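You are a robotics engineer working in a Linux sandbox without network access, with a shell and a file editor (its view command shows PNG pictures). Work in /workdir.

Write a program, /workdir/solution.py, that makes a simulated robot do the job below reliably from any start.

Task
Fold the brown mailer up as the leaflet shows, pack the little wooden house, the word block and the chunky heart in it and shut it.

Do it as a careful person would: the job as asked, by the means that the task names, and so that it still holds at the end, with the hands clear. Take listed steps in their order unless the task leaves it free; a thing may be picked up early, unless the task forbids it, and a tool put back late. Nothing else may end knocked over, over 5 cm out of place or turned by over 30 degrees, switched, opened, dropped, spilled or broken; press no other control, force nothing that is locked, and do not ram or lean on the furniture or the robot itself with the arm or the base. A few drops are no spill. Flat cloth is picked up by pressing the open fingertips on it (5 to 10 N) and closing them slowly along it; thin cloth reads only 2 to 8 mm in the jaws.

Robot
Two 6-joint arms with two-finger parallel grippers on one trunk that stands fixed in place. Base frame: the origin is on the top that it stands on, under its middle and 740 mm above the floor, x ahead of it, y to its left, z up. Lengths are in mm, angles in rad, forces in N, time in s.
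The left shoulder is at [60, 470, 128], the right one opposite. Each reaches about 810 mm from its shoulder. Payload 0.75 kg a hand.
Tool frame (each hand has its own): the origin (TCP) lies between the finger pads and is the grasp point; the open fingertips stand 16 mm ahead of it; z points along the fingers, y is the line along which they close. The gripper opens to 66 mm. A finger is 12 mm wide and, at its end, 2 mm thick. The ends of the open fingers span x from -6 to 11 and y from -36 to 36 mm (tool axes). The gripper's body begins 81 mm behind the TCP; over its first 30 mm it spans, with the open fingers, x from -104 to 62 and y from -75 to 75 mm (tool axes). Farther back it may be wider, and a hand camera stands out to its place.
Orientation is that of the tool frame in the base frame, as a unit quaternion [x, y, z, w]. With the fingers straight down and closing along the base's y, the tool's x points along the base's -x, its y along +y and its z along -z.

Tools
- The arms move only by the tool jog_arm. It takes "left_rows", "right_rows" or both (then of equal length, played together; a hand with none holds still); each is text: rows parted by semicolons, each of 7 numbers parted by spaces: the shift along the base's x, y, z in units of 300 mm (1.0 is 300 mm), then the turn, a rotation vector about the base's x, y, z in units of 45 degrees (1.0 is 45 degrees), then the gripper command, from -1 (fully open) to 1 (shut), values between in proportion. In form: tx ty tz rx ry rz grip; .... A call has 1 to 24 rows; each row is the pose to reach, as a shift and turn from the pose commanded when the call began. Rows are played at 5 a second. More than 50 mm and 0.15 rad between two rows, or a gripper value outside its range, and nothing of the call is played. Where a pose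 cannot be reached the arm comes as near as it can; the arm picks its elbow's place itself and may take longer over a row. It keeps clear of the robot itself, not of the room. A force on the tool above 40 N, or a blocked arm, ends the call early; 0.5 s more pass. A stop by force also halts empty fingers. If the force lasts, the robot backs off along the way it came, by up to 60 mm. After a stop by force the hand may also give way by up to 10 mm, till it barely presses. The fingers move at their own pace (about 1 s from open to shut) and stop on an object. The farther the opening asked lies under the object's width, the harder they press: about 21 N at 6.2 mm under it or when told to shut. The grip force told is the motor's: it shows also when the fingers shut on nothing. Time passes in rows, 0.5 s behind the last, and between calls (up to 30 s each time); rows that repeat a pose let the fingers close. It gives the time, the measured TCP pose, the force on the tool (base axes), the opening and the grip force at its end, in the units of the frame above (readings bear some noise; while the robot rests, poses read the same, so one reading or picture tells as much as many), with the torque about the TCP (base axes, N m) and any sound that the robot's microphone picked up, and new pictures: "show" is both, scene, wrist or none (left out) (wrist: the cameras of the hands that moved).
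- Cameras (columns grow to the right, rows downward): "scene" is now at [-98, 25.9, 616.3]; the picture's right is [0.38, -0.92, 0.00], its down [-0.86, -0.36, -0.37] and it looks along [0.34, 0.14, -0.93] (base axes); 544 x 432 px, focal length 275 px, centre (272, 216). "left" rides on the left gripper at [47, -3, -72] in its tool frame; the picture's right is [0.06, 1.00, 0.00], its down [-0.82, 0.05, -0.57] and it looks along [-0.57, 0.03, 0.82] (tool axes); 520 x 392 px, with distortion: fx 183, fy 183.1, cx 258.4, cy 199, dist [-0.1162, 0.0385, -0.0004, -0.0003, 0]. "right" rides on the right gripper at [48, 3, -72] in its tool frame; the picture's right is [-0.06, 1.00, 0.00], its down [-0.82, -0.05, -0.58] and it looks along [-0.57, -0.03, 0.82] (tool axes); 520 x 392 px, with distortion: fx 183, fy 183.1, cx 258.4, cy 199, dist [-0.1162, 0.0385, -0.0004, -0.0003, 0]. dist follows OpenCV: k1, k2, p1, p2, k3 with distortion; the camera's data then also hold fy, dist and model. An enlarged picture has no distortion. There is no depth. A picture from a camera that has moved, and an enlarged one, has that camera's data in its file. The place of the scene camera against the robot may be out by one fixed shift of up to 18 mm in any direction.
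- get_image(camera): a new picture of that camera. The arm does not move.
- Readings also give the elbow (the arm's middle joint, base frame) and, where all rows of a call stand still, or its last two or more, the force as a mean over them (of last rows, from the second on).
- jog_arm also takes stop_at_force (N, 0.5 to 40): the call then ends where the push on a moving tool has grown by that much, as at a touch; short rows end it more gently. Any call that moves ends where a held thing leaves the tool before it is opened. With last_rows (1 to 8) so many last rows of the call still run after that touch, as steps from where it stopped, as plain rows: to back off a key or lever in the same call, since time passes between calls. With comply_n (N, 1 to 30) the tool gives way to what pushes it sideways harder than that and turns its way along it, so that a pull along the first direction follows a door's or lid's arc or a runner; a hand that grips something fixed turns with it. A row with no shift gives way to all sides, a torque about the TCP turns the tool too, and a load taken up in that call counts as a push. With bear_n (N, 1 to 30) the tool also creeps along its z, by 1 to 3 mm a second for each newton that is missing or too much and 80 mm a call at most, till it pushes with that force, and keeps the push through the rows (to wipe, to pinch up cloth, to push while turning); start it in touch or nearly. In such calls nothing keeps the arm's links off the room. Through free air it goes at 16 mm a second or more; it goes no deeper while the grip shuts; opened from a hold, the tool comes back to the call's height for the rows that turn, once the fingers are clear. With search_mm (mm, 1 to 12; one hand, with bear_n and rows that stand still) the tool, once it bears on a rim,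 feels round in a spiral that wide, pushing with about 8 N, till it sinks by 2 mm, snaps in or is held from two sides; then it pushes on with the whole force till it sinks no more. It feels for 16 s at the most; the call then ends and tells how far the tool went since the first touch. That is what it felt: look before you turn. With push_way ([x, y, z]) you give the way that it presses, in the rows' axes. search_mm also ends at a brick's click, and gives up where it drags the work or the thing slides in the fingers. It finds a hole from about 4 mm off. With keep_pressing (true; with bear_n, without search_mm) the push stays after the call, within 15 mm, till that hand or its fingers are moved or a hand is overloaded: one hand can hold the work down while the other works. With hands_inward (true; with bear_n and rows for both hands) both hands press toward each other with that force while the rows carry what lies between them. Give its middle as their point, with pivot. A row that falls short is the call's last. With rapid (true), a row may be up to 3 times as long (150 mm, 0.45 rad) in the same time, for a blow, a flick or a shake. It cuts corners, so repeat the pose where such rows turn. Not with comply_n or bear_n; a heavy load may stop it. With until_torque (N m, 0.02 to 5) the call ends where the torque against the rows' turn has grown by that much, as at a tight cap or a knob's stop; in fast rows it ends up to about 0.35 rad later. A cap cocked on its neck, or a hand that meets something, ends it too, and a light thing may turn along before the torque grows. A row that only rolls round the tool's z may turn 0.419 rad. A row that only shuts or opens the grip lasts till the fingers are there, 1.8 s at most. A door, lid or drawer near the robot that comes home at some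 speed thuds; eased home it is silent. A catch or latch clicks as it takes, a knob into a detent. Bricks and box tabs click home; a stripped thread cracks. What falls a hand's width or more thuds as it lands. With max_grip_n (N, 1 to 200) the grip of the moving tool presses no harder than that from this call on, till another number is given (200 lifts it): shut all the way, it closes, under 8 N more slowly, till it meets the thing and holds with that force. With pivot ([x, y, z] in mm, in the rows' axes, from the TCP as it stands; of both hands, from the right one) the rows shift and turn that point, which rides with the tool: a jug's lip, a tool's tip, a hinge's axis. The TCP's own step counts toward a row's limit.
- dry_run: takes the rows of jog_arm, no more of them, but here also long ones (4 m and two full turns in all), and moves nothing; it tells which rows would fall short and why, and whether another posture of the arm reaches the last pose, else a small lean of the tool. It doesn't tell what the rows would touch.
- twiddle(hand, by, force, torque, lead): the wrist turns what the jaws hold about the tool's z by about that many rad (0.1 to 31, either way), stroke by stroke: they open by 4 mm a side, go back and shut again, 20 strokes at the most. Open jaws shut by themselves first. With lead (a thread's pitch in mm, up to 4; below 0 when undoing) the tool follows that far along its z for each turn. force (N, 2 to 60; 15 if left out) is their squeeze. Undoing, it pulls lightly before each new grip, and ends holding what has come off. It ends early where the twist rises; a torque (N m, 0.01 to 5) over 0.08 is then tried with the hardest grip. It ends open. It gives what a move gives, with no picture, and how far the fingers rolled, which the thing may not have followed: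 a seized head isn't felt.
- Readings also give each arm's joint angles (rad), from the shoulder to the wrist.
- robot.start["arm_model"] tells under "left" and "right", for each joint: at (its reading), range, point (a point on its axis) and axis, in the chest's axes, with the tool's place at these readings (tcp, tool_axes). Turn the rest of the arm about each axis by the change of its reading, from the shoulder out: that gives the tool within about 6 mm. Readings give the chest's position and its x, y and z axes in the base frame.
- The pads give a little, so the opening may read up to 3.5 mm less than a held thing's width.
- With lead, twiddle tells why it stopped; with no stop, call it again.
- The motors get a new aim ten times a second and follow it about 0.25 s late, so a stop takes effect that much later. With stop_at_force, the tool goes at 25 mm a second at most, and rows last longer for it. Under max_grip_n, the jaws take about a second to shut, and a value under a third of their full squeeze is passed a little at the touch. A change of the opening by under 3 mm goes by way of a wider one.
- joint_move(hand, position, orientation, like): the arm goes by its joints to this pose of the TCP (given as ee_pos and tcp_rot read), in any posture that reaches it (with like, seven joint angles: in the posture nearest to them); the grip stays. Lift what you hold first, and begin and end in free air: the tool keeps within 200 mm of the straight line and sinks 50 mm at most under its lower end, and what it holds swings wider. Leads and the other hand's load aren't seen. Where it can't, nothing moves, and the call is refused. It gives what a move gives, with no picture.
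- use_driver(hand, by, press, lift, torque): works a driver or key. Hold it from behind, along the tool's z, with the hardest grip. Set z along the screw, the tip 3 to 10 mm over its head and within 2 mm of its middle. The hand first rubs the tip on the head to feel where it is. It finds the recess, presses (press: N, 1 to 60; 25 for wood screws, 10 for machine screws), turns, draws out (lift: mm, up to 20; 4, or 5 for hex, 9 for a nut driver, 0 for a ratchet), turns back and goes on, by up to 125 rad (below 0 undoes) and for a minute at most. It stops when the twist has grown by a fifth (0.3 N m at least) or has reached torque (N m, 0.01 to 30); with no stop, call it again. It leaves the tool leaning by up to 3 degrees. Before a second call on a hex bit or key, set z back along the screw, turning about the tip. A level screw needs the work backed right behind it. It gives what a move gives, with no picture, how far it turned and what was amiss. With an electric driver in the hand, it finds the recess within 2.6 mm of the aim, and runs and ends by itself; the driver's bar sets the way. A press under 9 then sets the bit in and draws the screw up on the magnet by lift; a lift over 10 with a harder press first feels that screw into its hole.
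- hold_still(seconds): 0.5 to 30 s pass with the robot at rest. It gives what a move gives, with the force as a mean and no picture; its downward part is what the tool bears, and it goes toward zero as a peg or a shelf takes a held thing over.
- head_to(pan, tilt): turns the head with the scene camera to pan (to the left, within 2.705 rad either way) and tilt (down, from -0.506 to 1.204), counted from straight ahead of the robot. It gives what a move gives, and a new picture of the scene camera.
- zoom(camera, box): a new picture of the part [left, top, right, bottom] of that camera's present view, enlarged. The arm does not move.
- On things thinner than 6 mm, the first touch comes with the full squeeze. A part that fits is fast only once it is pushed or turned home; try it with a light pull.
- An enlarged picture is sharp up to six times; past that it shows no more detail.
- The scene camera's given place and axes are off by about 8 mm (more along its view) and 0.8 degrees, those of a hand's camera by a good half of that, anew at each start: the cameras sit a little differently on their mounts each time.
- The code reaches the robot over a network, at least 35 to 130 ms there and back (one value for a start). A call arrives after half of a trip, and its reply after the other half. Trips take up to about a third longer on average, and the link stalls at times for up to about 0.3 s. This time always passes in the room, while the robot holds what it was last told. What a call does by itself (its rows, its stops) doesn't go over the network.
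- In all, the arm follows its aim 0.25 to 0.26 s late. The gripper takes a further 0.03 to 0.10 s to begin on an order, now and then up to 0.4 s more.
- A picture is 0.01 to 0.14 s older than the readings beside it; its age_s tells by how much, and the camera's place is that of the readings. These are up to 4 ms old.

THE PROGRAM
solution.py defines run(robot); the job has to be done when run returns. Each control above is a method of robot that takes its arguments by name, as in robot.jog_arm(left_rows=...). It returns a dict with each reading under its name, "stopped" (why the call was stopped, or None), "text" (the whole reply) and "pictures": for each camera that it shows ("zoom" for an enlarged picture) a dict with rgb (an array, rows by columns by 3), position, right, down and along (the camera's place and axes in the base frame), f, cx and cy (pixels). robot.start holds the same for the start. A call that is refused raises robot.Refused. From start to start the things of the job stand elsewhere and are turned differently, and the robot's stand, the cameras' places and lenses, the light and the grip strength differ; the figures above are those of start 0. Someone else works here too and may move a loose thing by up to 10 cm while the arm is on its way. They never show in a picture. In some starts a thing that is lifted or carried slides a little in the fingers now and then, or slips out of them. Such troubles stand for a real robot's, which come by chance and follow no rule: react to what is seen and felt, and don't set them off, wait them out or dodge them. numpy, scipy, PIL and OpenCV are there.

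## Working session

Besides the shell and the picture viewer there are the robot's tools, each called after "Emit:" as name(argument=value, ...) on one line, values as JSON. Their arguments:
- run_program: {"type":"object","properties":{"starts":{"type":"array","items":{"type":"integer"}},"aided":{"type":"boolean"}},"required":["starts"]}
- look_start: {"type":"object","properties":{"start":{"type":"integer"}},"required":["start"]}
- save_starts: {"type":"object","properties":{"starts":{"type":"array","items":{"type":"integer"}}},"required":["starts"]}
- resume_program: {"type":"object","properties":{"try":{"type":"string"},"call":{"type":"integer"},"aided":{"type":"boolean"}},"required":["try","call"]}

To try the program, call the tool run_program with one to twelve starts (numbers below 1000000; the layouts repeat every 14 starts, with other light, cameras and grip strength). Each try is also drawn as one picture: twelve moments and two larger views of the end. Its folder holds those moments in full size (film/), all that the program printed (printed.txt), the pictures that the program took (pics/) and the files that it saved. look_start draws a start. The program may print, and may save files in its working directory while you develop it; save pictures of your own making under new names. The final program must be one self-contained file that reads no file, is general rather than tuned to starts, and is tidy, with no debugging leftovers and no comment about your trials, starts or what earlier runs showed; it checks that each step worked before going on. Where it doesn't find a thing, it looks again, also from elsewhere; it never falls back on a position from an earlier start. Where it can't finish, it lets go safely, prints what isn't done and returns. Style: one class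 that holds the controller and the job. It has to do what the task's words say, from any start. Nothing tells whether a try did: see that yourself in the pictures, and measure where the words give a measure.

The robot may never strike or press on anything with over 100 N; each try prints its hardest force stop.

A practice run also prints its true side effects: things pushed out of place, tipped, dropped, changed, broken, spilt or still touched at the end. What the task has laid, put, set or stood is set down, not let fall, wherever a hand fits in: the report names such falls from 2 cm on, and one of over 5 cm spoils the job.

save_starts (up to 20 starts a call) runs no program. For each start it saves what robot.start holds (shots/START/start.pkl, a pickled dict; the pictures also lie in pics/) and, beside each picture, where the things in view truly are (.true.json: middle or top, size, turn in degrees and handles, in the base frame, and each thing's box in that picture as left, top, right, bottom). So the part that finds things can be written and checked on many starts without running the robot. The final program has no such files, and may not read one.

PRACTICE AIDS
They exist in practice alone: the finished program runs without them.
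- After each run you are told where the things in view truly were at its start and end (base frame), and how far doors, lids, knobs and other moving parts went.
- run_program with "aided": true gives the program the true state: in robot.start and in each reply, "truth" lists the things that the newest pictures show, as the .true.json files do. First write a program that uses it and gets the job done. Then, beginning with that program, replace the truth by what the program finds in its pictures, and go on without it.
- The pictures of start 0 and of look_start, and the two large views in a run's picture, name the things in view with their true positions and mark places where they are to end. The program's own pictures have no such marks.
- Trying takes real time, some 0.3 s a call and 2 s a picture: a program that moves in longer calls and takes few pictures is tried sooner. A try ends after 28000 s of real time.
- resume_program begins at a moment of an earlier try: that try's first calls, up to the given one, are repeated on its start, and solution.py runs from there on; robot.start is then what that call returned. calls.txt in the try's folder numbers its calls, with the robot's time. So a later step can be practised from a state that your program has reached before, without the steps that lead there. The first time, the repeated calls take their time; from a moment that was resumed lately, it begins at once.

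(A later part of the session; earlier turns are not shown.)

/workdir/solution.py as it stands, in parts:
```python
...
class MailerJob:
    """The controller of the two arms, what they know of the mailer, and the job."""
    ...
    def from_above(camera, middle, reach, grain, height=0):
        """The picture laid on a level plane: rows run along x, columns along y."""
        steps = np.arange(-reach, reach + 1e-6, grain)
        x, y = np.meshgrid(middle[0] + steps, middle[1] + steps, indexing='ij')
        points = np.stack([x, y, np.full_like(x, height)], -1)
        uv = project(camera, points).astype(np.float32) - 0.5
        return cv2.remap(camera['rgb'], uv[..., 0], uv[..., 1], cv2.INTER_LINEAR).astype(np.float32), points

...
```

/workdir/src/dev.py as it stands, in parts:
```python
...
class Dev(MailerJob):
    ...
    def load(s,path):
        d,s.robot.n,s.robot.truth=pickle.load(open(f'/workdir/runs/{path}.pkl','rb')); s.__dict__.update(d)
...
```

```bash
cd /workdir && cat src/p3.py
```

```text
    # Moves that the folds are made of

    def note(self, *a):
        print(*a)

    def side_of(self, hand):
        """The side of the mailer that faces this hand's arm."""
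        return HANDS[hand] if self.place[1, 0] > 0 else -HANDS[hand]

    def hand_for(self, side):
        return next(h for h in HANDS if self.side_of(h) == side)

    @staticmethod
    def other(hand):
        return next(h for h in HANDS if h != hand)

    def gaps(self, hand, poses, points, angles=None):
        """For each pose, the least gap between points of the hand and the table, the other hand and the mailer."""
        body = np.concatenate([apply(pose, points) for pose in poses])
        gaps = [body[:, 2], cdist(body, apply(self.goal(self.other(hand)), HAND_BODY)).min(1) - HAND_GRAIN]
        for name, frame in self.frames(angles).items():
            local = apply(np.linalg.inv(frame), body)
            beside = outside(PANELS[name]['figure'], local)
            gaps.append(np.hypot(np.maximum(beside, 0), local[:, 2] - CARD / 2))
        self.why = (['table', 'hand'] + list(PANELS))[np.argmin(np.min(gaps, 1))], int(np.argmin(np.min(gaps, 0)) // len(points))
        return np.min(gaps, 0).reshape(len(poses), -1).min(1) - HAND_GRAIN

    def clearance(self, hand, poses, angles=None):
        """The least gap along a path. A list of angles tells the mailer's shape at each pose."""
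        if isinstance(angles, list):
            return min(self.clearance(hand, [pose], shape) for pose, shape in zip(poses, angles))
        return self.gaps(hand, poses, HAND_BODY, angles).min()

    def easiest(self, hand, *paths, angles=None):
        """The first of the paths that is easy and clear enough, with either finger in the lead."""
        options = [option for path in paths for option in (path, [pose @ turn(UP, np.pi) for pose in path])]
        costs = []
        for option in options:
            costs.append(max(self.posture(hand, option)[0], 1 - self.clearance(hand, option, angles) / 25))
            if len(costs) % 2 == 0 and min(costs) < 0.6:
                break
        best = int(np.argmin(costs))
        self.note('    easiest', hand,  ' '.join(('*' if i == best else '') + f'{min(9, self.posture(hand, o)[0]):.1f}/{self.clearance(hand, o, angles):.0f}' + (f':{short(self.why[0])}@{self.why[1]}' if self.clearance(hand, o, angles) < 10 else '') for i, o in enumerate(options[:len(costs)])))
        if costs[best] > 1.8:
            raise Failed(f'the {hand} hand cannot reach its work')
        return options[best]

    def route(self, hand, near):
        """Between joint angles at the work and the parking place: those at which to turn from straight to swinging."""
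        side, start = self.side_of(hand), self.forward(hand, near)[0]
        fingers = [(0, way * self.opening[hand] / 2, z) for way in SIDES for z in (-10, -30, -50)]
        shifts = [UP * max(10, 130 - start[2, 3]), UP * 20 - start[:3, 2] * 110, *(self.way(side * x, y, z) for x, y, z in (
            (40, -40, 100), (110, 0, 90), (130, -50, 60), (130, 60, 70), (190, 0, 60), (60, -70, 130), (0, 0, 190)))]
        choices = []
        for shift in shifts:
            straight = [shifted(start, shift * t) for t in np.linspace(0, 1, 9)]
            q = near
            for pose in straight:
                q = self.inverse(hand, pose, q)
            poses = straight + [self.forward(hand, joints)[0] for joints in np.linspace(q, self.relay(hand, q), 16)]
            leeway = [max(0, 30 - 0.5 * np.linalg.norm(pose[:3, 3] - start[:3, 3])) for pose in poses]
            gap = (self.gaps(hand, poses, np.vstack([HAND_BODY, fingers])) + leeway).min()
            choices.append((max(self.strain(hand, straight, near) ** 2, 1 - gap / 40), q, gap, self.why))
            if choices[-1][0] < 0.5:
                break
        best = min(choices, key=lambda choice: choice[0])
        if best[0] > 0.7: self.note('    route', hand, ' '.join(f'{min(9, c[0]):.2f}/{c[2]:.0f}:{short(c[3][0])}@{c[3][1]}' for c in choices))
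        return best[1]

    def arrive(self, hand, path, opening):
        """Brings a hand from free air to the start of a path."""
        self.opening[hand] = opening
        self.swing_to(hand, self.route(hand, self.posture(hand, path)[1]))
        self.move(hand, path[0])
        self.settle(hand)

    def leave(self, hand):
        """Takes a hand from its work and parks it."""
        q = self.route(hand, self.wanted[hand] + self.offset[hand])
        self.move(hand, self.forward(hand, q)[0], free=False)
        self.park(hand)

    def press(self, hand, force, gap, sideways=0):
        """Lowers a hand across a small gap and has it bear on what is beneath."""
        self.move(hand, shifted(self.goal(hand), -UP * (gap + 2)), step=3, free=False, push=-UP * 2)
        self.bear({hand: sideways - UP * force})

    def bear(self, pushes):
        """Makes hands that are in touch push with these forces."""
        aims = {}
        for hand, push in pushes.items():
            q = self.joints(hand)
            self.slack[hand] = np.clip(self.forward(hand, q)[1][:3].T @ push / JOINT_STIFFNESS / 0.004, -1, 1)
            aims[hand] = [np.r_[aim, self.opening[hand]] for aim in np.linspace(self.aim[hand], self.allow_for(hand, q, 0, push), 4)[1:]]
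        self.play(aims)

    def dwell(self, seconds=8):
        """Gives a crease the time to take its set."""
        self.reply = self.robot.hold_still(seconds=seconds)

    def lean(self, side, yaw, pitch):
        """A way for the fingers to point: from one side of the mailer, or round from its back by yaw, and down."""
        yaw, pitch = np.radians([yaw, pitch])
        return self.way(-side * math.cos(yaw) * math.cos(pitch), -math.sin(yaw) * math.cos(pitch), -math.sin(pitch))

    def hold_down(self, hand, x, y, yaw=0, pitches=(58, 66, 75), force=13, angles=None):
        ways = [self.lean(self.side_of(hand), yaw, pitch) for pitch in pitches]
        paths = [[tool(self.at(x, y, CARD + 8), way, closing)] for way in ways for closing in (UP, np.cross(UP, way))]
        self.arrive(hand, self.easiest(hand, *paths, angles=angles), 0)
        self.press(hand, force, 8)

    @staticmethod
    def lower_finger(points, pointing, opening):
        """The poses that lead the lower finger's end through these points."""
        upward = unit(UP - pointing * pointing[2])
        return [tool(point + upward * opening / 2, pointing, upward) for point in points]

    def as_held(self, hand, path):
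        """The path with the same finger in the lead as the hand has now."""
        return path if path[0][:3, 1] @ self.goal(hand)[:3, 1] > 0 else [pose @ turn(UP, np.pi) for pose in path]

    def towards_crease(self, name, pitch):
        return -self.way(*PANELS[name]['out']) * math.cos(math.radians(pitch)) - UP * math.sin(math.radians(pitch))

    def scoop(self, hand, name, length, along, push=11, opening=36):
        """Creases a flat panel: a fingertip on the table bears on its cut edge and lifts it by friction."""
        arc = [(0, length + 7, -7), (0, length + 7, 2), *((a, length, 0) for a in range(0, 41, 8))]
        points = [self.on_panel(name, angle, reach, along, off) for angle, reach, off in arc]
        path = self.easiest(hand, *(self.lower_finger(points, self.towards_crease(name, pitch), opening) for pitch in (50, 58, 66)))
        out, crease = self.way(*PANELS[name]['out']), self.on_panel(name, 0, 0, along) + path[0][:3, 3] - points[0]
        self.arrive(hand, path, opening)
        self.move(hand, path[1], step=3, free=False, push=-UP * 3)
        table = self.pose(hand)[2, 3] - path[2][2, 3]
        path = [shifted(pose, UP * table) for pose in path]
        self.move(hand, path[2], step=3, free=False, push=-out * 2 - UP * 4)
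        self.bear({hand: -out * push - UP * 2, self.other(hand): out * push * 0.5 - UP * 13})
        path = [shifted(pose, self.goal(hand)[:3, 3] - path[2][:3, 3]) for pose in path]
        self.move(hand, path[3:], step=3, free=False, push=lambda pose: push * unit(crease - pose[:3, 3]))
        self.dwell(2); self.peek('scooped', adopt=False)
        self.move(hand, shifted(self.goal(hand), out * 30 + UP * 10), step=8, free=False)

    def bend_front(self, hand, along, opening=36):
        """Gets a finger under the creased front wall, pushes it right over and lets it come back."""
        name = ('wall', FRONT)
        now, pointing = self.angles[name], self.goal(hand)[:3, 2]

        def path(*places):
            points = [np.maximum(self.on_panel(name, angle, reach, along, off), (-np.inf, -np.inf, 2.5)) for angle, reach, off in places]
            return self.as_held(hand, self.lower_finger(points, pointing, opening))

        self.move(hand, path((now, 66, 7)))
        self.move(hand, path((now, 50, 5), *((a, 44, 0) for a in np.linspace(max(now, 40), 146, 8))), step=6, free=False)
        self.dwell(); self.peek('over', adopt=False)
        self.move(hand, path(*((a, 44, 0) for a in np.linspace(146, 70, 5)), (70, 50, 20)), step=10, free=False)

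    def pinch_poses(self, side, x, lean):
        """The hand above the front wall, and with the wall between its fingers."""
        name = ('wall', FRONT)
        frame, lean = self.frames()[name], math.radians(lean)
        pointing = frame[:3, :3] @ vec(-side * math.sin(lean), math.cos(lean), 0)
        return [tool(self.on_panel(name, self.angles[name], reach, x, -CARD / 2), pointing, frame[:3, 2]) for reach in (70, 28)]

    def take_hold(self, hand, path):
        self.arrive(hand, path, 40)
        self.move(hand, path[1])
        self.grip(hand, 0)

    def carrying(self, pose, places):
        """The poses of a hand that holds the mailer as it goes through these places."""
        return [place @ np.linalg.inv(self.place) @ pose for place in places]

    def let_go(self, hand):
        self.grip(hand, 36)
        pose = self.goal(hand)
        self.move(hand, shifted(pose, -pose[:3, 2] * 45), free=False)
        self.leave(hand)

    def turn_mailer(self, middle, yaw):
        """Draws the mailer by its front wall to where its lid can rise, and turns its front to the robot."""
        now = math.atan2(self.place[1, 0], self.place[0, 0])
        places = [rigid(middle, UP * a) for a in np.linspace(now, now + (yaw - now + 1) % (2 * np.pi) - 1, 13)]
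        hand = 'right'
        path = self.pinch_poses(1, 0, 0)
        path = self.easiest(hand, path + self.carrying(path[1], places), angles=None)
        self.take_hold(hand, path)
        self.move(hand, [shifted(pose, UP * 2) for pose in path[2:]] + path[-1:], step=10)
        self.place = places[-1]
        self.let_go(hand)

    def tilted(self, side, angle, fulcrum):
        """The mailer's place with one side raised."""
        return self.place @ turn(vec(0, -side, 0), math.radians(angle), vec(-side * fulcrum, 0, 0))

    def raise_back(self, hand):
        """One hand tilts the mailer, the other gets a finger under the back wall and swings it up."""
        name, side, helper = ('wall', BACK), self.side_of(hand), self.other(hand)
        pointing, x = self.lean(side, 0, 28), side * 68

        def poses(*places):
            result = []
            for angle, along, off in places:
                inward = self.frames({name: angle})[name][:3, 2]
                inward = unit(inward - pointing * (pointing @ inward))
                result.append(tool(self.on_panel(name, angle, 48, along, off) + inward * JAW / 2, pointing, inward))
            return result

        path = self.easiest(hand, poses((0, side * 165, -14), (0, x, -10), *((a, x, 0) for a in np.linspace(15, 118, 8))))
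        grasps = [self.pinch_poses(-side, side * 20, lean) for lean in (25, 10)]
        grasp = self.easiest(helper, *(g + self.carrying(g[1], [self.tilted(side, 13, 130)]) for g in grasps))
        self.take_hold(helper, grasp)
        self.move(helper, grasp[2], step=6); self.peek('tilted', adopt=False)
        self.arrive(hand, path, JAW)
        self.move(hand, path[1], step=10); self.peek('under', adopt=False)
        self.move(helper, grasp[1], step=6)
        self.let_go(helper); self.peek('down', adopt=False)
        self.hold_down(helper, -side * 10, -5, yaw=-20, pitches=(50, 58), angles={name: 100})
        self.move(hand, path[2:], step=8, free=False)
        self.dwell(); self.peek('up', adopt=False)
        self.move(hand, path[:4:-1] + [shifted(path[5], self.way(side * 100, 0, 30))], step=10, free=False)
        self.leave(hand)
        self.leave(helper)
        self.angles[name] = 48

    def bend_back(self, hand):
        """Pushes the back wall right over, while the other hand holds a side flap, clear of the lid."""
        name, side, helper = ('wall', BACK), self.side_of(hand), self.other(hand)
        now, x = self.angles[name], -side * 40
        self.hold_down(helper, -side * 118, -22, pitches=(48, 55), force=16, angles={name: 135})
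        paths = []
        for yaw in (50, 42):
            arc = [tool(self.on_panel(name, a, 45, x), self.lean(side, yaw, np.interp(a, (70, 130), (27, 55))), UP)
                   for a in np.linspace(max(now, 55), 146, 9)]
            paths.append([shifted(arc[0], self.way(*shift)) for shift in ((side * 170, 90, 5), (0, 90, 5))] + arc)
        path = self.easiest(hand, *paths, angles={name: 135})
        self.arrive(hand, path, 0)
        self.move(hand, path[1])
        self.move(hand, path[2:5], step=6, free=False); self.peek('behind', adopt=False)
        self.move(hand, path[5:], step=6, free=False)
        self.bear({hand: self.frames({name: 135})[name][:3, 2] * 7})
        self.dwell(); self.peek('over', adopt=False)
        self.move(hand, path[:2:-1] + path[1::-1], step=10, free=False)
        self.leave(hand)
        self.leave(helper)
        self.angles[name] = 78

    def rebend_front(self, hand):
        """Pushes the standing front wall right over once more."""
        name, side, helper = ('wall', FRONT), self.side_of(hand), self.other(hand)
        now, x = self.angles[name], side * 45
        self.hold_down(helper, 0, 8, yaw=-5, pitches=(50, 58), angles={name: 135})
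        places = [(now, 15), *((a, 0) for a in np.linspace(now, 146, 6))]
        ways = [self.lean(side, yaw, pitch) for yaw, pitch in ((-55, 55), (-40, 50), (-25, 45))]
        path = self.easiest(hand, *([tool(self.on_panel(name, a, 45, x, off), way, closing) for a, off in places]
                                    for way in ways for closing in (UP, np.cross(UP, way))), angles={name: 135})
        self.arrive(hand, path, 0)
        self.move(hand, path[1:], step=6, free=False)
        self.bear({hand: self.frames({name: 135})[name][:3, 2] * 7})
        self.dwell(); self.peek('over', adopt=False)
        self.move(hand, path[::-1], step=10, free=False)
        self.leave(hand)
        self.leave(helper)
        self.angles[name] = 80

    def ear_point(self, name, angle, reach, height, off):
        """A point by an ear's outer face, with its wall all but upright."""
        wall = PANELS[name]['parent']
        point = PANELS[name]['crease'] + vec(name[1] * reach, wall[1] * (52.5 + height), -CARD / 2 - off)
        return apply(self.frames({wall: 85, name: angle})[name], point)

    def hold_back(self, hand, angle=88, force=4):
        """Pinches the lid from the side, across its wing, and sets the back wall upright with it."""
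        name, side = ('wall', BACK), self.side_of(hand)
        frame = self.frames()['lid']
        upright = self.frames({name: angle})['lid'] @ np.linalg.inv(frame)
        grasps = []
        for reach, x, pitch in ((20, 68, 15), (30, 72, 28)):
            pointing = frame[:3, :3] @ vec(-side * math.cos(math.radians(pitch)), -math.sin(math.radians(pitch)), 0)
            pose = tool(self.on_panel('lid', self.angles['lid'], reach, side * x, -CARD / 2), pointing, frame[:3, 2])
            grasps.append([shifted(pose, -pointing * 70), pose, upright @ pose])
        grasp = self.easiest(hand, *grasps)
        self.arrive(hand, grasp, 50)
        self.move(hand, grasp[1])
        self.move(hand, shifted(grasp[1], frame[:3, 2] * 2), step=3, openings=[0])
        self.grip(hand, 0)
        self.move(hand, grasp[2], step=4, free=False, push=-UP * force)
        self.angles[name] = angle

    def release_back(self, hand):
        self.grip(hand, 60)
        pose = self.goal(hand)
        self.move(hand, shifted(pose, -pose[:3, 2] * 75), free=False)
        self.leave(hand)

    def fold_back_ear(self, hand, angle=143):
        """Sweeps an ear inward with the shut fingertips, low down, so that its wall stays as it is."""
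        side, helper = self.side_of(hand), self.other(hand)
        name = ('ear', side, BACK)
        now = self.angles[name]
        self.hold_back(helper, 85); self.peek('held', adopt=False)
        arc = [(now, 22), *((a, 3) for a in np.linspace(now, angle, 10))]
        ways = [self.lean(side, np.interp(a, (20, 70, 125), (15, -15, -80)), np.interp(a, (20, 70), (55, 60))) for a, _ in arc]
        points = [self.ear_point(name, a, 40, 18, off) for a, off in arc]
        path = self.easiest(hand, *([tool(p, way, np.cross(UP, way) if level else UP) for p, way in zip(points, ways)] for level in (0, 1)),
                            angles={name: 90})
        path = [shifted(path[0], self.way(side * 50, 0, 0))] + path
        self.arrive(hand, path, 0)
        self.move(hand, path[1])
        self.move(hand, path[2:6], step=6, free=False); self.peek('half', adopt=False)
        self.move(hand, path[6:], step=6, free=False)
        self.dwell(); self.peek('ear', adopt=False)
        self.move(hand, path[:6:-1] + [shifted(path[7], self.way(side * 35, -10, 10))], step=10, free=False)
        self.leave(hand)
        self.release_back(helper)
        self.angles[name] = 80

    def hold_front(self, hand, x, angle=88):
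        """Pinches the front wall, sets it upright and presses it on the table."""
        name = ('wall', FRONT)
        upright = self.frames({name: angle})[name] @ np.linalg.inv(self.frames()[name])
        grasps = [self.pinch_poses(self.side_of(hand), x, lean) for lean in (30, 20, 10)]
        grasp = self.easiest(hand, *(g + [upright @ g[1]] for g in grasps))
        self.take_hold(hand, grasp)
        self.press(hand, 8, 0)
        self.move(hand, upright @ self.goal(hand), free=False, push=-UP * 8)
        self.angles[name] = angle

    def fold_front_ear(self, hand, angle=143):
        """Sweeps an ear inward with the shut fingertips while the other hand holds its wall."""
        side, helper = self.side_of(hand), self.other(hand)
        name = ('ear', side, FRONT)
        now = self.angles[name]
        self.hold_front(helper, -side * 30, 84); self.peek('held', adopt=False)
        arc = [(now, 20), *((a, 5) for a in np.linspace(now, angle, 10))]
        points = [self.ear_point(name, a, 38, 30, off) for a, off in arc]
        ways = [self.lean(side, 0, pitch) for pitch in (85, 75)]
        path = self.easiest(hand, *([tool(p, way, self.way(*closing)) for p in points] for way in ways for closing in ((1, 0, 0), (0, 1, 0))),
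                            angles={name: 90})
        self.arrive(hand, path, 0)
        self.move(hand, path[1:], step=6, free=False)
        self.dwell(); self.peek('ear', adopt=False)
        self.move(hand, path[:5:-1] + [shifted(path[6], self.way(side * 30, 0, 10))], step=10, free=False)
        self.leave(hand)
        self.let_go(helper)
        self.angles[name] = 80
    def flap_point(self, side, outer, roll, reach, along, off=0):
        """A point on the face of the inner wall that began underneath, with the side flap rolled up so far."""
        name = ('inner', side)
        frame = self.frames({('outer', side): outer, ('top', side): roll / 2, name: roll / 2})[name]
        return apply(frame, PANELS[name]['crease'] + vec(side * reach, along, -CARD / 2 - off))

    def raise_side(self, hand):
        """One hand tilts the mailer, the other gets a finger under a side flap and curls it up."""
        side, helper = self.side_of(hand), self.other(hand)
        stages = ((22, 12), (35, 22), (50, 35), (65, 47), (80, 62), (90, 76), (90, 90))
        paths = []
        for yaw in (0, 20, 35, 50):
            under = self.at(side * 190, 10, 16)
            points = [under + self.way(side * 40, 0, 0), under, *(self.flap_point(side, *stage, 34, -10) for stage in stages)]
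            ways = [self.lean(side, yaw * share, pitch) for share, pitch in zip(np.linspace(1, 0, 9), np.linspace(38, 55, 9))]
            paths.append([self.lower_finger([point], way, 45)[0] for point, way in zip(points, ways)])
        path = self.easiest(hand, *paths)
        tilted = self.tilted(side, 7.5, 92 if self.angles['outer', -side] > 45 else 130)
        grasps = [self.pinch_poses(-side, -side * 30, lean) for lean in (30, 20, 10)]
        grasp = self.easiest(helper, *(g + self.carrying(g[1], [tilted]) for g in grasps))
        self.take_hold(helper, grasp)
        self.move(helper, grasp[2], step=6); self.peek('tilted', adopt=False)
        self.arrive(hand, path, 45)
        self.move(hand, path[1], step=10); self.peek('under', adopt=False)
        self.move(helper, grasp[1], step=6)
        self.press(helper, 10, 0); self.peek('down', adopt=False)
        self.move(hand, path[2:6], step=8, free=False); self.peek('half', adopt=False)
        self.move(hand, path[6:], step=8, free=False)
        self.dwell(); self.peek('curled', adopt=False)
        self.move(hand, path[:3:-1] + [shifted(path[4], self.way(side * 25, 0, 0))], step=10, free=False)
        self.angles.update({('outer', side): 54, ('top', side): 25, ('inner', side): 25})
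        self.leave(hand)
        self.let_go(helper)

    def lock_side(self, hand):
        """One finger rolls the inner wall over and down, the other holds the outer wall up, and they pinch the two."""
        side, helper = self.side_of(hand), self.other(hand)
        outer, roll = self.angles['outer', side], self.angles['top', side] + self.angles['inner', side]
        self.hold_front(helper, -side * 45, 90); self.peek('held', adopt=False)
        pairs = []
        for angle, bend, off in ((outer, roll, 15), (outer, roll, 0), ((outer + 90) / 2, (roll + 70) / 2, 0)):
            upper = self.flap_point(side, angle, bend, 38, 0, off)
            pairs.append((upper + self.way(side * 39, 0, -36), upper))
        for bend, reach in ((70, 38), (90, 38), (110, 40), (125, 43), (140, 46), (156, 47), (180, 43)):
            upper = self.flap_point(side, 90, bend, reach, 0)
            pairs.append((self.at(side * 93, 0, min(42, upper[2])), upper))
        openings = [np.linalg.norm(upper - lower) for lower, upper in pairs]
        poses = [tool((lower + upper) / 2, np.cross(upper - lower, self.way(0, side, 0)), upper - lower) for lower, upper in pairs]
        paths = [[shifted(pose, self.way(0, along, 0), pose[:3, 1] * lean * np.sign(pose[:3, 0] @ self.way(0, 1, 0)))
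                  for pose, lean in zip(poses, np.radians(np.interp(range(10), (3, 7), leans)))]
                 for along, leans in ((-10, (38, 10)), (-10, (50, 10)), (-10, (25, 10)), (4, (50, 35)), (4, (0, 35)))]
        path = self.easiest(hand, *paths, angles={('outer', side): 90, ('top', side): 90, ('inner', side): 90})
        self.arrive(hand, path, openings[0])
        self.move(hand, path[1:4], step=4, free=False, openings=openings[1:4])
        self.work(hand, path[4:9], openings[4:9]); self.peek('rolled', adopt=False); self.show(hand)
        for rise in (0, 3, 5):
            self.work(hand, [shifted(path[9], UP * rise)], [17])
            self.squeeze(hand, 5); self.peek('pinched', adopt=False); self.show(hand)
            if self.width(hand) < 10.5:
                break
        self.bear({hand: np.zeros(3)})
        self.squeeze(hand, 9.5); self.peek('eased', adopt=False); self.show(hand)
        self.squeeze(hand, 14); self.peek('eased', adopt=False); self.show(hand)
        self.grip(hand, 26); self.peek('open', adopt=False)
        self.angles.update({('outer', side): 90, ('top', side): 90, ('inner', side): 90})
        self.move(hand, shifted(self.goal(hand), UP * 60), free=False)

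    def squeeze(self, hand, opening):
        """Moves the fingers slowly."""
        with contextlib.suppress(Failed):
            self.play({hand: [np.r_[self.aim[hand], width] for width in np.linspace(self.opening[hand], opening, 20)]})

    def seat_side(self, hand, force=20):
        """Presses the top of a side wall with the back of a finger, to drive its tabs home."""
        side = self.side_of(hand)
        paths = [[tool(self.at(side * 77, -8, 68), self.lean(side, yaw, pitch), UP)] for yaw, pitch in ((-30, 48), (0, 48), (20, 48), (-45, 48))]
        path = self.easiest(hand, *paths)
        self.arrive(hand, path, 0)
        self.press(hand, 8, 9); self.dwell(1); self.peek('seat', adopt=False); self.show(hand)
        self.bear({hand: -UP * force}); self.dwell(4); self.peek('seat', adopt=False); self.show(hand)

    def work(self, hand, path, openings):
        """Moves in which the card may give way between the fingers, which ends a call early."""
        for pose, opening in zip(path, openings):
            for _ in range(3):
                try:
                    self.move(hand, pose, step=4, free=False, openings=[opening])
                    break
                except Failed as stop:
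                    if 'left the tool' not in str(stop):
                        raise
```

```bash
cd /workdir && cat src/p4.py src/dev.py src/x.py mk.sh last.sh ed.py kin.py trk.py
```

```text
    # The lid

    def crease_tuck(self, hand, angle):
        """Pinches a corner of the tuck flap and turns it over, with the lid held upright by it."""
        side, helper = self.side_of(hand), self.other(hand)
        lid, now = self.angles['lid'], self.angles['tuck']
        paths = []
        for slant, lean in ((50, 0), (62, 0), (50, -15), (62, -15), (40, -20)):
            pointing = -vec(side * math.sin(math.radians(slant)), math.cos(math.radians(slant)), 0)
            grasp = tool(vec(side * 47, 235, CARD / 2), pointing, UP)
            poses = [self.frames({'lid': a, 'tuck': b})['tuck'] @ grasp for a, b in np.linspace((lid, now), (lean, angle), 9)]
            paths.append([poses[0] @ rigid((0, 0, -50))] + poses)
        self.hold_side(helper); self.peek('held', adopt=False)
        path = self.easiest(hand, *paths)
        self.take_hold(hand, path); self.peek('pinched', adopt=False)
        self.move(hand, path[2:6], step=6, free=False); self.peek('half', adopt=False); self.show(hand)
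        self.move(hand, path[6:], step=6, free=False)
        self.dwell(); self.peek('tuck', adopt=False); self.show(hand)
        self.move(hand, path[-2:5:-1], step=6, free=False)
        self.angles['tuck'] = 62
        self.let_go(hand)
        self.release_side(helper)

    def fold_wing(self, hand, angle):
        """One finger sweeps a wing round, the other backs the lid."""
        side, helper = self.side_of(hand), self.other(hand)
        name, frame = ('wing', side), self.frames()['lid']
        now, inward = self.angles[name], frame[:3, 2]
        arc = [(now, 34, 24), *((a, np.interp(a, (20, 70), (34, 37)), 1) for a in np.linspace(now, angle, 12))]
        tips = [self.on_panel(name, a, reach, 163, off) for a, reach, off in arc]
        openings = [max(0, (tip - frame[:3, 3]) @ inward + np.interp(a, (100, 130), (5, 0))) for tip, (a, _, _) in zip(tips, arc)]
        ways = [frame[:3, :3] @ vec(-side * math.cos(pitch), -math.sin(pitch), 0) for pitch in np.radians((15, 28, 40))]
        path = self.easiest(hand, *([tool(tip - inward * opening / 2, way, inward) for tip, opening in zip(tips, openings)]
                                    for way in ways), angles={name: 90})
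        self.hold_side(helper); self.peek('held', adopt=False)
        self.arrive(hand, path, openings[0])
        self.work(hand, path[1:6], openings[1:6]); self.peek('third', adopt=False)
        self.work(hand, path[6:9], openings[6:9]); self.peek('half', adopt=False)
        self.work(hand, path[9:], openings[9:])
        self.dwell(); self.peek('wing', adopt=False); self.show(hand)
        back = [i for i, (a, _, _) in enumerate(arc) if a > 75][-2::-1]
        self.work(hand, [path[i] for i in back], [openings[i] for i in back])
        self.move(hand, shifted(self.goal(hand), self.way(side * 25, 0, 0)), free=False)
        self.angles[name] = 92
        self.leave(hand)
        self.release_side(helper)

    @staticmethod
    def touching(point, inward, way, closing):
        """The pose in which the nearest corner of the shut fingertips meets a face at this point."""
        pose = tool(point, way, closing)
        return shifted(pose, -inward * (np.abs(inward @ pose[:3, :2]) @ (5, 2)))

    def hold_side(self, hand, along=15, force=24):
        """Presses on the top of a side wall, clear of the lid."""
        side = self.side_of(hand)
        paths = [[tool(self.at(side * 86, along, 68), self.lean(side, yaw, 40), UP)] for yaw in (20, 0, -20, -35)]
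        self.arrive(hand, self.easiest(hand, *paths), 0)
        self.press(hand, force, 8, self.way(-side * force / 8, 0, 0))

    def release_side(self, hand):
        self.bear({hand: np.zeros(3)})
        self.move(hand, shifted(self.goal(hand), self.way(self.side_of(hand) * 15, 0, 20)), free=False)
        self.leave(hand)

    def push_lid(self, hand, angle):
        """A fingertip pushes the lid down to an angle and keeps it there for a while."""
        side, now, slant = self.side_of(hand), self.angles['lid'], self.angles['wall', BACK] - 90
        stages = [(now, 22), *((a, 0) for a in np.linspace(now, angle - slant, 2 + int(abs(angle - now) / 12)))]
        paths = []
        for yaws, pitches in (((45, 0), (30, 62)), ((55, 10), (25, 70)), ((40, -10), (40, 50))):
            for across in (True, False):
                paths.append([])
                for lid, off in stages:
                    frame = self.frames({'lid': lid})['lid']
                    way = self.lean(side, *(np.interp(lid, (0, 70), values) for values in (yaws, pitches)))
                    closing = np.cross(frame[:3, 2], way) if across else frame[:3, 2]
                    paths[-1].append(self.touching(apply(frame, (-side * 30, 192, -off)), frame[:3, 2], way, closing))
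        path = self.easiest(hand, *paths, angles=[{'lid': lid} for lid, _ in stages])
        self.arrive(hand, path, 0)
        half = len(path) // 2
        self.move(hand, path[1:half + 1], step=5, free=False); self.peek('half', adopt=False); self.show(hand)
        self.move(hand, path[half + 1:], step=5, free=False); self.peek('down', adopt=False); self.show(hand)
        self.dwell(); self.peek('down', adopt=False); self.show(hand)
        self.move(hand, [pose for pose, (lid, _) in zip(path, stages) if lid > 30][::-1], step=8, free=False)
        self.angles['lid'] = max(now, 44)
        self.leave(hand)

    def tuck_in(self, hand):
        """One finger brings the lid down, while the other turns the tuck flap in behind the front wall."""
        side, slant = self.side_of(hand), self.angles['wall', BACK] - 90
        lid, tuck = self.angles['lid'] + slant, self.angles['tuck']
        stages = [*((a, tuck, 32, 44) for a in np.linspace(lid, max(lid, 34), 4)), (38, 85, 34, 45), (42, 100, 35, 45),
                  (47, 113, 35, 45), (54, 114, 35, 45), (61, 112, 35, 45), (68, 108, 30, 45), (74, 102, 21, 45), (80, 92, 11, 45)]
        shapes = [{'lid': lid - slant, 'tuck': tuck} for lid, tuck, _, _ in stages]
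        pairs = [(apply(frames['tuck'], (-side * 35, 210.8 + ahead, 0)), apply(frames['lid'], (-side * 35, 210.8 - behind, 0)))
                 for frames, (_, _, ahead, behind) in zip(map(self.frames, shapes), stages)]
        openings = [min(JAW, np.linalg.norm(front - rear)) for front, rear in pairs]
        paths = []
        for leans in ((40, 20), (50, 35), (30, 5), (55, 50)):
            path = []
            for (front, rear), lean in zip(pairs, np.radians(np.linspace(*leans, len(pairs)))):
                way = unit(np.cross(self.way(1, 0, 0), front - rear)) * math.cos(lean) - self.way(side, 0, 0) * math.sin(lean)
                path.append(tool((front + rear) / 2 - way * 5 * math.tan(lean), way, front - rear))
            paths.append([path[0] @ rigid((0, 0, -40))] + path)
        path = self.easiest(hand, *paths, angles=shapes[:1] + shapes)
        self.arrive(hand, path, JAW)
        for pose, opening, stage in zip(path[1:], openings, stages):
            self.move(hand, pose, step=4, openings=[opening])
            self.settle(hand, 2); self.peek(str(np.round(stage)), adopt=False); self.show(hand)
        self.move(hand, shifted(self.goal(hand), UP * 30), free=False, openings=[JAW])
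        self.angles.update({'lid': 80, 'tuck': 97})
        self.leave(hand)

import pickle, os
np.set_printoptions(precision=1, suppress=True, linewidth=220)
NAMES={'front wall':('wall',-1),'back wall':('wall',1),'lid':'lid','tuck flap':'tuck'}
for _n,_s in (('left',-1),('right',1)):
    NAMES.update({f'{_n} outer wall':('outer',_s),f'{_n} wall top':('top',_s),f'{_n} inner wall':('inner',_s),f'{_n} front ear':('ear',_s,-1),f'{_n} back ear':('ear',_s,1),f'{_n} lid wing':('wing',_s)})
def short(n):
    if isinstance(n,str): return n
    if n[0]=='wall': return 'FW' if n[1]<0 else 'BW'
    return n[0][0]+('+' if n[1]>0 else '-')+('' if len(n)<3 else 'f' if n[2]<0 else 'b')
class Proxy:
    def __init__(s,r): s._r=r; s.n=0; s.start=r.start; s.Refused=r.Refused; s.truth={}; s.fresh=[]; s.take(r.start)
    def take(s,rep):
        if rep.get('truth'):
            new=[t['name'].replace('brown mailer ','') for t in rep['truth']]; s.fresh=s.fresh+new
            s.truth.update(zip(new,rep['truth']))
    def __getattr__(s,k):
        def f(**kw):
            s.n+=1
            try: rep=getattr(s._r,k)(**kw)
            except s.Refused as e: print('REFUSED',s.n,k,str(e)[:300]); raise
            open('replies.txt','a').write(f'--- {s.n} {k} {kw}\n'+rep['text']+'\n')
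            if rep.get('pictures'): s.take(rep)
            for l in rep['text'].split('\n'):
                if not l.startswith(('stops so far','clock','left_','right_','chest','head pan','left joints allow','right joints allow')) and k in('jog_arm','joint_move','hold_still'): print('   >>',s.n,l[:260])
            if rep.get('stopped'): print('   STOP',s.n,str(rep['stopped'])[:160])
            return rep
        return f
class Dev(MailerJob):
    gauge=np.eye(4); only=()
    def __init__(s,robot):
        s.log=[]; s.robot=Proxy(robot)
        if 'scene' in robot.start.get('pictures',{}) and robot.start['clock']<1: super().__init__(s.robot)
    def save(s,tag):
        pickle.dump(({k:v for k,v in s.__dict__.items() if k not in('robot','log')},s.robot.n,s.robot.truth),open(f'{tag}.pkl','wb')); print('== saved',tag,'call',s.robot.n,'t',s.reply['clock'])
    def load(s,path):
        d,s.robot.n,s.robot.truth=pickle.load(open(f'/workdir/runs/{path}.pkl','rb')); s.__dict__.update(d)
    def true_place(s):
        T=s.robot.truth; t=T['brown mailer']; yaw=np.radians(t['yaw']); P=rigid((*t['centre'][:2],0),UP*yaw)
        L={'front wall':(0,-52.5),'back wall':(0,52.5),'left outer wall':(-90.7,0),'right outer wall':(90.7,0)}
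        ks=[k for k in L if k in s.robot.fresh]
        if len(ks)>1:
            a=np.array([L[k] for k in ks]+[(0,0)]); b=np.array([T[k]['pivot'][:2] for k in ks]+[t['centre'][:2]])
            r=least_squares(lambda x:np.r_[(a@rigid(rotvec=UP*x[2])[:2,:2].T+x[:2]-b).ravel(),(x[2]-yaw)*57],[*t['centre'][:2],yaw]).x
            P=rigid((r[0],r[1],0),UP*r[2])
        return P
    def true_angles(s): return {NAMES[k]:t['now'] for k,t in s.robot.truth.items() if k in NAMES and k in s.robot.fresh}
    def set_gauge(s): s.gauge=s.place@np.linalg.inv(s.true_place()); e=between(s.true_place(),s.place); print('gauge',e[:3],np.degrees(e[5]))
    def peek(s,tag='',*changed,adopt=True,hands=(),**kw):
        s.robot.fresh=[]; before=(s.place.copy(),dict(s.angles)); extra=[s.corrected(s.hand_shot(h)) for h in hands]
        if adopt: cam=s.look(*changed,**kw)
        else: cam=s.corrected(s.scene_shot(s.at(0,25,50),195))
        P=s.gauge@s.true_place(); e=between(before[0],P); A=s.true_angles(); t=s.robot.truth['brown mailer']
        f=lambda A,lim:' '.join(f'{short(k)}={v:.0f}' for k,v in sorted(A.items(),key=lambda kv:short(kv[0])) if abs(v)>lim)
        line=f"#{s.robot.n} {tag}: moved {(s.place[:3,:3].T@e[:3])[:2]} {np.degrees(e[5]):.1f}"+(f" tilt{t['tilt']}" if t['tilt'] else '')
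        if adopt:
            e=between(P,s.place); line+=f" SEEN {s.share:.2f} {f(s.angles,3.5)} | ERR {e[:2]} {np.degrees(e[5]):.1f} {f({k:s.angles[k]-v for k,v in A.items()},3.5)}"
        else: line+=' TRUE '+f({k:v for k,v in A.items() if not s.only or short(k) in s.only},2.5)
        print(line)
        s.log.append((tag,extra+[cam],P,A,before,(s.place.copy(),dict(s.angles)) if adopt else None,changed))
    def show(s,*hands):
        for h in hands:
            I=np.linalg.inv(s.place); e=between(s.goal(h),s.pose(h))
            print(f'    {h[0]} tip',apply(I,s.pose(h)[:3,3]),'err',I[:3,:3]@e[:3],'F',I[:3,:3]@s.force(h),'w',s.width(h),'q',np.degrees(s.joints(h)).round().astype(int))
def run(robot):
    j=Dev(robot)
    try: experiment(j)
    except Failed as e: print('FAILED',e); j.peek('failed',adopt=False); j.show(*HANDS)
    finally:
        if j.log: pickle.dump(j.log,open('log.pkl','wb'))
BW,FW=('wall',1),('wall',-1)

def experiment(j):
    j.calibrate(); j.peek('cal',adopt=False); j.set_gauge()
    cams={'wide':j.corrected(j.face(vec(150,0,0)))}
    j.corrected(j.scene_shot(vec(150,0,0),600))
    T=j.robot.truth; things={k:T[k] for k in ('little wooden house','word block','chunky heart')}
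    mid=vec(*things['little wooden house']['centre']); hand='left' if mid[1]>0 else 'right'
    cams['tray']=j.corrected(j.scene_shot(mid,150))
    for k,t in things.items():
        p=vec(*t['centre']); paths=[]
        for a in ((0,180) if k[0]=='l' else (90,270)):
            c=rigid(rotvec=UP*np.radians(t['yaw']+a))[:3,0]
            g=tool(p,-UP,c)@turn(vec(0,1,0),np.radians(20))
            paths.append([g@rigid((0,0,-80)),g@rigid((0,0,-25))])
        r=[j.posture(hand,p) for p in paths]; i=int(np.argmin([x[0] for x in r])); path=paths[i]
        print(k,[round(x[0],2) for x in r],np.degrees(r[i][1]).round())
        try:
            j.arrive(hand,path,JAW); cams[k]=j.corrected(j.hand_shot(hand)); j.move(hand,path[1]); j.show(hand); print(j.reply[hand+'_elbow']); j.move(hand,path[0])
            j.leave(hand)
        except Failed as e: print('FAIL',e); j.park(hand)
    j.corrected(j.scene_shot(mid,150))
    print('moved',{k:(vec(*T[k]['centre'])-t['centre']).tolist() for k,t in things.items()})
    pickle.dump((cams,things,{k:T[k] for k in things},j.place,j.gauge,T.get('order tray')),open('things.pkl','wb'))
#!/bin/bash
cd /workdir; cat src/p0.py src/p1.py src/p2.py src/p2b.py src/p2c.py src/p3.py src/p4.py src/dev.py src/x.py > solution.py; python3 -c "import solution"
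#!/bin/bash
# last.sh run n cols [skip]: montage of the last n pictures
cd /workdir; python3 mont.py v/a.png ${3:-3} $(ls runs/$1/pics/*.png | head -n -${4:-0} | tail -$2)
def sub(f,a,b):
    f='/workdir/src/'+f; s=open(f).read(); assert s.count(a)==1,(f,a,s.count(a)); open(f,'w').write(s.replace(a,b))

def cut(f,a,b,new):
    s=open('/workdir/src/'+f).read(); i=s.index(a); k=s.index(b,i) if b else len(s); open('/workdir/src/'+f,'w').write(s[:i]+new+s[k:])
"""Offline reach / clearance tester: runs steps without the robot."""
import pickle, numpy as np, solution as S
from solution import *
class R:
    start=pickle.load(open('/workdir/shots/2/start.pkl','rb'))
    class Refused(Exception): pass
class K(MailerJob):
    def __init__(s,x=215,y=-40,yaw=-90,**ang):
        s.q=None; super().__init__(R); s.q=1; s.place=rigid((x,y,0),UP*np.radians(yaw))
        for k,v in ang.items(): s.angles[[n for n in PANELS if short(n).replace('+','p').replace('-','m')==k][0]]=v
        for h in HANDS: s.park(h)
    def joints(s,h): return s.wanted[h] if s.q else super().joints(h)
    def play(s,aims):
        for h,p in aims.items(): s.aim[h]=p[-1][:6]; s.opening[h]=p[-1][6]
        return True
    def swing_to(s,h,q):
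        s.aim[h]=s.wanted[h]=q; s.check(h)
    def send(s,h,q): pass
    def check(s,h):
        l=s.model[h]['range']; q=s.wanted[h]
        if np.minimum(q-l[:,0],l[:,1]-q).min()<0.05: print('      !limit',h,np.degrees(q).round())
    def move(s,h,*a,**k):
        super().move(h,*a,**k); s.check(h)
    def dwell(s,*a): pass
    def peek(s,*a,**k): pass
    def show(s,*a): pass
    def do(s,name,*a,**k):
        print(name,a)
        try: getattr(s,name)(*a,**k)
        except Failed as e: print('   FAILED',e)
        for h in HANDS: s.park(h)
"""trk.py RUN idx,idx [changed...]: re-runs the tracker on logged pictures, from the state believed then."""
import sys,time,pickle
from kin import *
def draw(j,cam,text='',z=1.5):
    im=cv2.resize(cam['rgb'][...,::-1].copy(),None,fx=z,fy=z,interpolation=cv2.INTER_CUBIC)
    _,_,uv,_,_,cut=j.edges_seen(cam,{},j.place)
    for p,c in zip(uv,cut): cv2.circle(im,tuple((p*z*16-8).astype(int)),14,(0,255,0) if c else (255,0,255),-1,cv2.LINE_AA,4)
    cv2.putText(im,text,(5,20),0,.6,(0,255,255),2); return im
def grid(ims,cols,out='v/a.png'):
    ims=ims+[ims[0]*0]*(-len(ims)%cols); cv2.imwrite(out,np.vstack([np.hstack(ims[i:i+cols]) for i in range(0,len(ims),cols)]))
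def fmt(A,lim=2.5): return ' '.join(f'{short(k)}={v:.0f}' for k,v in sorted(A.items(),key=lambda kv:short(kv[0])) if abs(v)>lim)
BY={short(n):n for n in PANELS}
if __name__=='__main__':
    L=pickle.load(open(f'runs/{sys.argv[1]}/log.pkl','rb')); j=K(); ims=[]
    if len(sys.argv)<3: print([(i,l[0]) for i,l in enumerate(L)]); sys.exit()
    for i in map(int,sys.argv[2].split(',')):
        tag,cams,P,A,before,after,changed=L[i]; j.place,j.angles=before[0],dict(before[1]); cam=cams[-1]
        j.scene_shot=lambda *a:cam; j.corrected=lambda c:c; t=time.time()
        try: j.look(*changed,*[BY[k] for k in sys.argv[3:]])
        except Failed as e: print(e)
        e=between(P,j.place)
        print(i,tag,f'{j.share:.2f} {time.time()-t:.1f}s',e[:2],f'{np.degrees(e[5]):.1f}','|',fmt(j.angles),'| err',fmt({k:j.angles[k]-v for k,v in A.items()}))
        ims.append(draw(j,cam,f'{i} {tag}'))
    grid(ims,2)
```

View /workdir/start0/pics/000_scene.png

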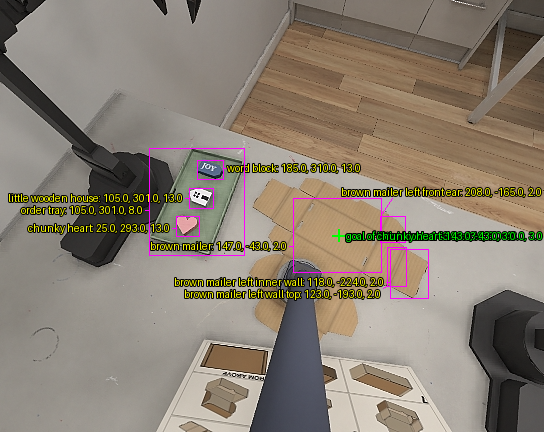

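```bash
cd /workdir && cat t.py; ls shots/0 shots/0/pics; python3 - <<'E'
import json,glob
for s in range(14):
    f=glob.glob(f'shots/{s}/pics/*scene*.true.json')[0]
    d=json.load(open(f)); d=d if isinstance(d,list) else d.get('things',d)
    out=[]
    for t in d:
        n=t['name']
        if n.startswith('brown mailer '): continue
        out.append(f"{n}:{[round(v) for v in t.get('centre',t.get('top',[0]))]} y{t.get('yaw')} s{t.get('size')}")
    print(s,' | '.join(out))
E
```

```text
import pickle,numpy as np,cv2,time
from solution import *
class R: start=pickle.load(open('shots/2/start.pkl','rb'))
j=MailerJob(R); tiles=[]
for i in (0,1,3,4,6,7,10,12):
    cams,th,th2,place,g,tray=pickle.load(open(f'runs/054_start{i}/things.pkl','rb'))
    j.place=place; j.survey(cams['wide'])
    rgb,pts=j.from_above(cams['wide'],(150,0),560,3); im=rgb.astype(np.uint8)
    for f,c in ((j.tray,(255,0,0)),(j.void,(0,0,255)),(j.leaflet,(255,0,255))): im[np.abs(outside(f,pts))<2]=c
    tiles.append(im[::-1,::-1]); line=f'{i}'
    for k,t in th.items():
        for nm,cam,mid,reach,tt in (('w',cams['wide'],vec(150,0,0),450,t),('z',cams['tray'],j.tray_middle,150,t),('h',cams[k],vec(*t['centre']),110,th2[k])):
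            t0=time.time(); p=j.locate(cam,k,mid,reach)
            line+=f" {k[0]}{nm} {j.score:.2f}"+('' if p is None else f" {np.round(p[:2,3]-tt['centre'][:2]).astype(int)}{(np.degrees(math.atan2(p[1,0],p[0,0]))-tt['yaw']+45)%90-45:.0f}")
        # absent: best false match
        j.locate(cams['wide'],k,vec(150,-np.sign(j.tray_middle[1])*200,0),280); line+=f' FP{j.score:.2f}\n  '
    print(line.rstrip())
cv2.imwrite('v/a.png',np.vstack([np.hstack(tiles[:4]),np.hstack(tiles[4:])])[...,::-1])
shots/0:
pics
start.pkl

shots/0/pics:
000_left.json
000_left.png
000_left.true.json
000_right.json
000_right.png
000_right.true.json
000_scene.json
000_scene.png
000_scene.true.json
0 brown mailer:[147, -43, 2] y81.0 s[181.0, 105.0, 3.0] | little wooden house:[105, 301, 13] y0.0 s[38.0, 56.0, 16.0] | word block:[185, 310, 13] y-89.0 s[60.0, 34.0, 16.0] | chunky heart:[25, 293, 13] y-76.0 s[50.0, 45.0, 16.0] | order tray:[105, 301, 8] y-84.0 s[150.0, 260.0, 16.0]
1 brown mailer:[250, -113, 2] y86.0 s[181.0, 105.0, 3.0] | little wooden house:[217, 333, 13] y-3.0 s[38.0, 56.0, 16.0] | word block:[297, 337, 13] y-92.0 s[60.0, 34.0, 16.0] | chunky heart:[136, 329, 13] y-79.0 s[50.0, 45.0, 16.0] | order tray:[217, 333, 8] y-87.0 s[150.0, 260.0, 16.0]
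2 brown mailer:[222, -42, 2] y91.0 s[181.0, 105.0, 3.0] | little wooden house:[217, 343, 13] y-102.0 s[38.0, 56.0, 16.0] | word block:[209, 264, 13] y169.0 s[60.0, 34.0, 16.0] | chunky heart:[225, 424, 13] y-178.0 s[50.0, 45.0, 16.0]
3 brown mailer:[168, -125, 2] y101.0 s[181.0, 105.0, 3.0] | little wooden house:[112, 300, 13] y159.0 s[38.0, 56.0, 16.0] | word block:[35, 320, 13] y70.0 s[60.0, 34.0, 16.0] | chunky heart:[190, 280, 13] y83.0 s[50.0, 45.0, 16.0] | order tray:[112, 300, 8] y75.0 s[150.0, 260.0, 16.0]
4 brown mailer:[210, -47, 2] y83.0 s[181.0, 105.0, 3.0] | little wooden house:[73, 295, 13] y-14.0 s[38.0, 56.0, 16.0] | word block:[153, 283, 13] y-103.0 s[60.0, 34.0, 16.0] | chunky heart:[-7, 306, 13] y-90.0 s[50.0, 45.0, 16.0] | order tray:[73, 295, 8] y-98.0 s[150.0, 260.0, 16.0]
5 brown mailer:[194, -11, 2] y60.0 s[181.0, 105.0, 3.0] | little wooden house:[215, 310, 13] y179.0 s[38.0, 56.0, 16.0] | word block:[135, 303, 13] y90.0 s[60.0, 34.0, 16.0] | chunky heart:[296, 317, 13] y103.0 s[50.0, 45.0, 16.0] | order tray:[215, 310, 8] y95.0 s[150.0, 260.0, 16.0]
6 brown mailer:[215, -33, 2] y95.0 s[181.0, 105.0, 3.0] | little wooden house:[74, 311, 13] y174.0 s[38.0, 56.0, 16.0] | word block:[-6, 311, 13] y85.0 s[60.0, 34.0, 16.0] | chunky heart:[154, 312, 13] y98.0 s[50.0, 45.0, 16.0] | order tray:[74, 311, 8] y90.0 s[150.0, 260.0, 16.0]
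7 brown mailer:[132, -144, 2] y78.0 s[181.0, 105.0, 3.0] | little wooden house:[83, 265, 13] y-164.0 s[38.0, 56.0, 16.0] | word block:[8, 236, 13] y107.0 s[60.0, 34.0, 16.0] | chunky heart:[158, 296, 13] y120.0 s[50.0, 45.0, 16.0] | order tray:[83, 265, 8] y112.0 s[150.0, 260.0, 16.0]
8 brown mailer:[158, -74, 2] y67.0 s[181.0, 105.0, 3.0] | little wooden house:[119, 256, 13] y173.0 s[38.0, 56.0, 16.0] | word block:[39, 258, 13] y84.0 s[60.0, 34.0, 16.0] | chunky heart:[200, 254, 13] y97.0 s[50.0, 45.0, 16.0] | order tray:[119, 256, 8] y89.0 s[150.0, 260.0, 16.0]
9 brown mailer:[185, -36, 2] y124.0 s[181.0, 105.0, 3.0] | little wooden house:[125, 251, 13] y166.0 s[38.0, 56.0, 16.0] | word block:[46, 263, 13] y77.0 s[60.0, 34.0, 16.0] | chunky heart:[205, 240, 13] y90.0 s[50.0, 45.0, 16.0]
10 brown mailer:[109, 121, 2] y-86.0 s[181.0, 105.0, 3.0] | little wooden house:[258, -273, 13] y176.0 s[38.0, 56.0, 16.0] | word block:[178, -276, 13] y87.0 s[60.0, 34.0, 16.0] | chunky heart:[338, -269, 13] y100.0 s[50.0, 45.0, 16.0] | mailer leaflet:[497, 102, 133] y-86.0 s[420.0, 193.0, 265.0]
11 brown mailer:[200, -116, 2] y66.0 s[181.0, 105.0, 3.0] | little wooden house:[86, 214, 13] y12.0 s[38.0, 56.0, 16.0] | word block:[162, 239, 13] y-77.0 s[60.0, 34.0, 16.0] | chunky heart:[9, 188, 13] y-64.0 s[50.0, 45.0, 16.0]
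12 brown mailer:[171, -74, 2] y107.0 s[181.0, 105.0, 3.0] | little wooden house:[74, 235, 13] y-173.0 s[38.0, 56.0, 16.0] | word block:[-4, 217, 13] y98.0 s[60.0, 34.0, 16.0] | chunky heart:[153, 253, 13] y111.0 s[50.0, 45.0, 16.0]
13 brown mailer:[145, -62, 2] y108.0 s[181.0, 105.0, 3.0] | little wooden house:[99, 255, 13] y143.0 s[38.0, 56.0, 16.0] | word block:[30, 297, 13] y54.0 s[60.0, 34.0, 16.0] | chunky heart:[168, 213, 13] y67.0 s[50.0, 45.0, 16.0]
```

```bash
cd /workdir && cat > t2.py <<'E'
import pickle,numpy as np,cv2,time
from solution import *
class R: start=pickle.load(open('shots/2/start.pkl','rb'))
j=MailerJob(R); rows=[]
for nm in ('wide','tray','word block'):
  tiles=[]
  for i in (0,1,3,4,6,7,10,12):
    cams,th,th2,place,g,tray=pickle.load(open(f'runs/054_start{i}/things.pkl','rb'))
    t=(th2 if nm[1]=='o' else th)['word block']
    rgb,pts=j.from_above(cams[nm],t['centre'],44,0.5,21)
    tiles.append(rgb.astype(np.uint8)[::-1,::-1])
  rows.append(np.hstack(tiles))
cv2.imwrite('v/a.png',np.vstack(rows)[...,::-1])
E
python3 t2.py
```

```text
(no output)
```

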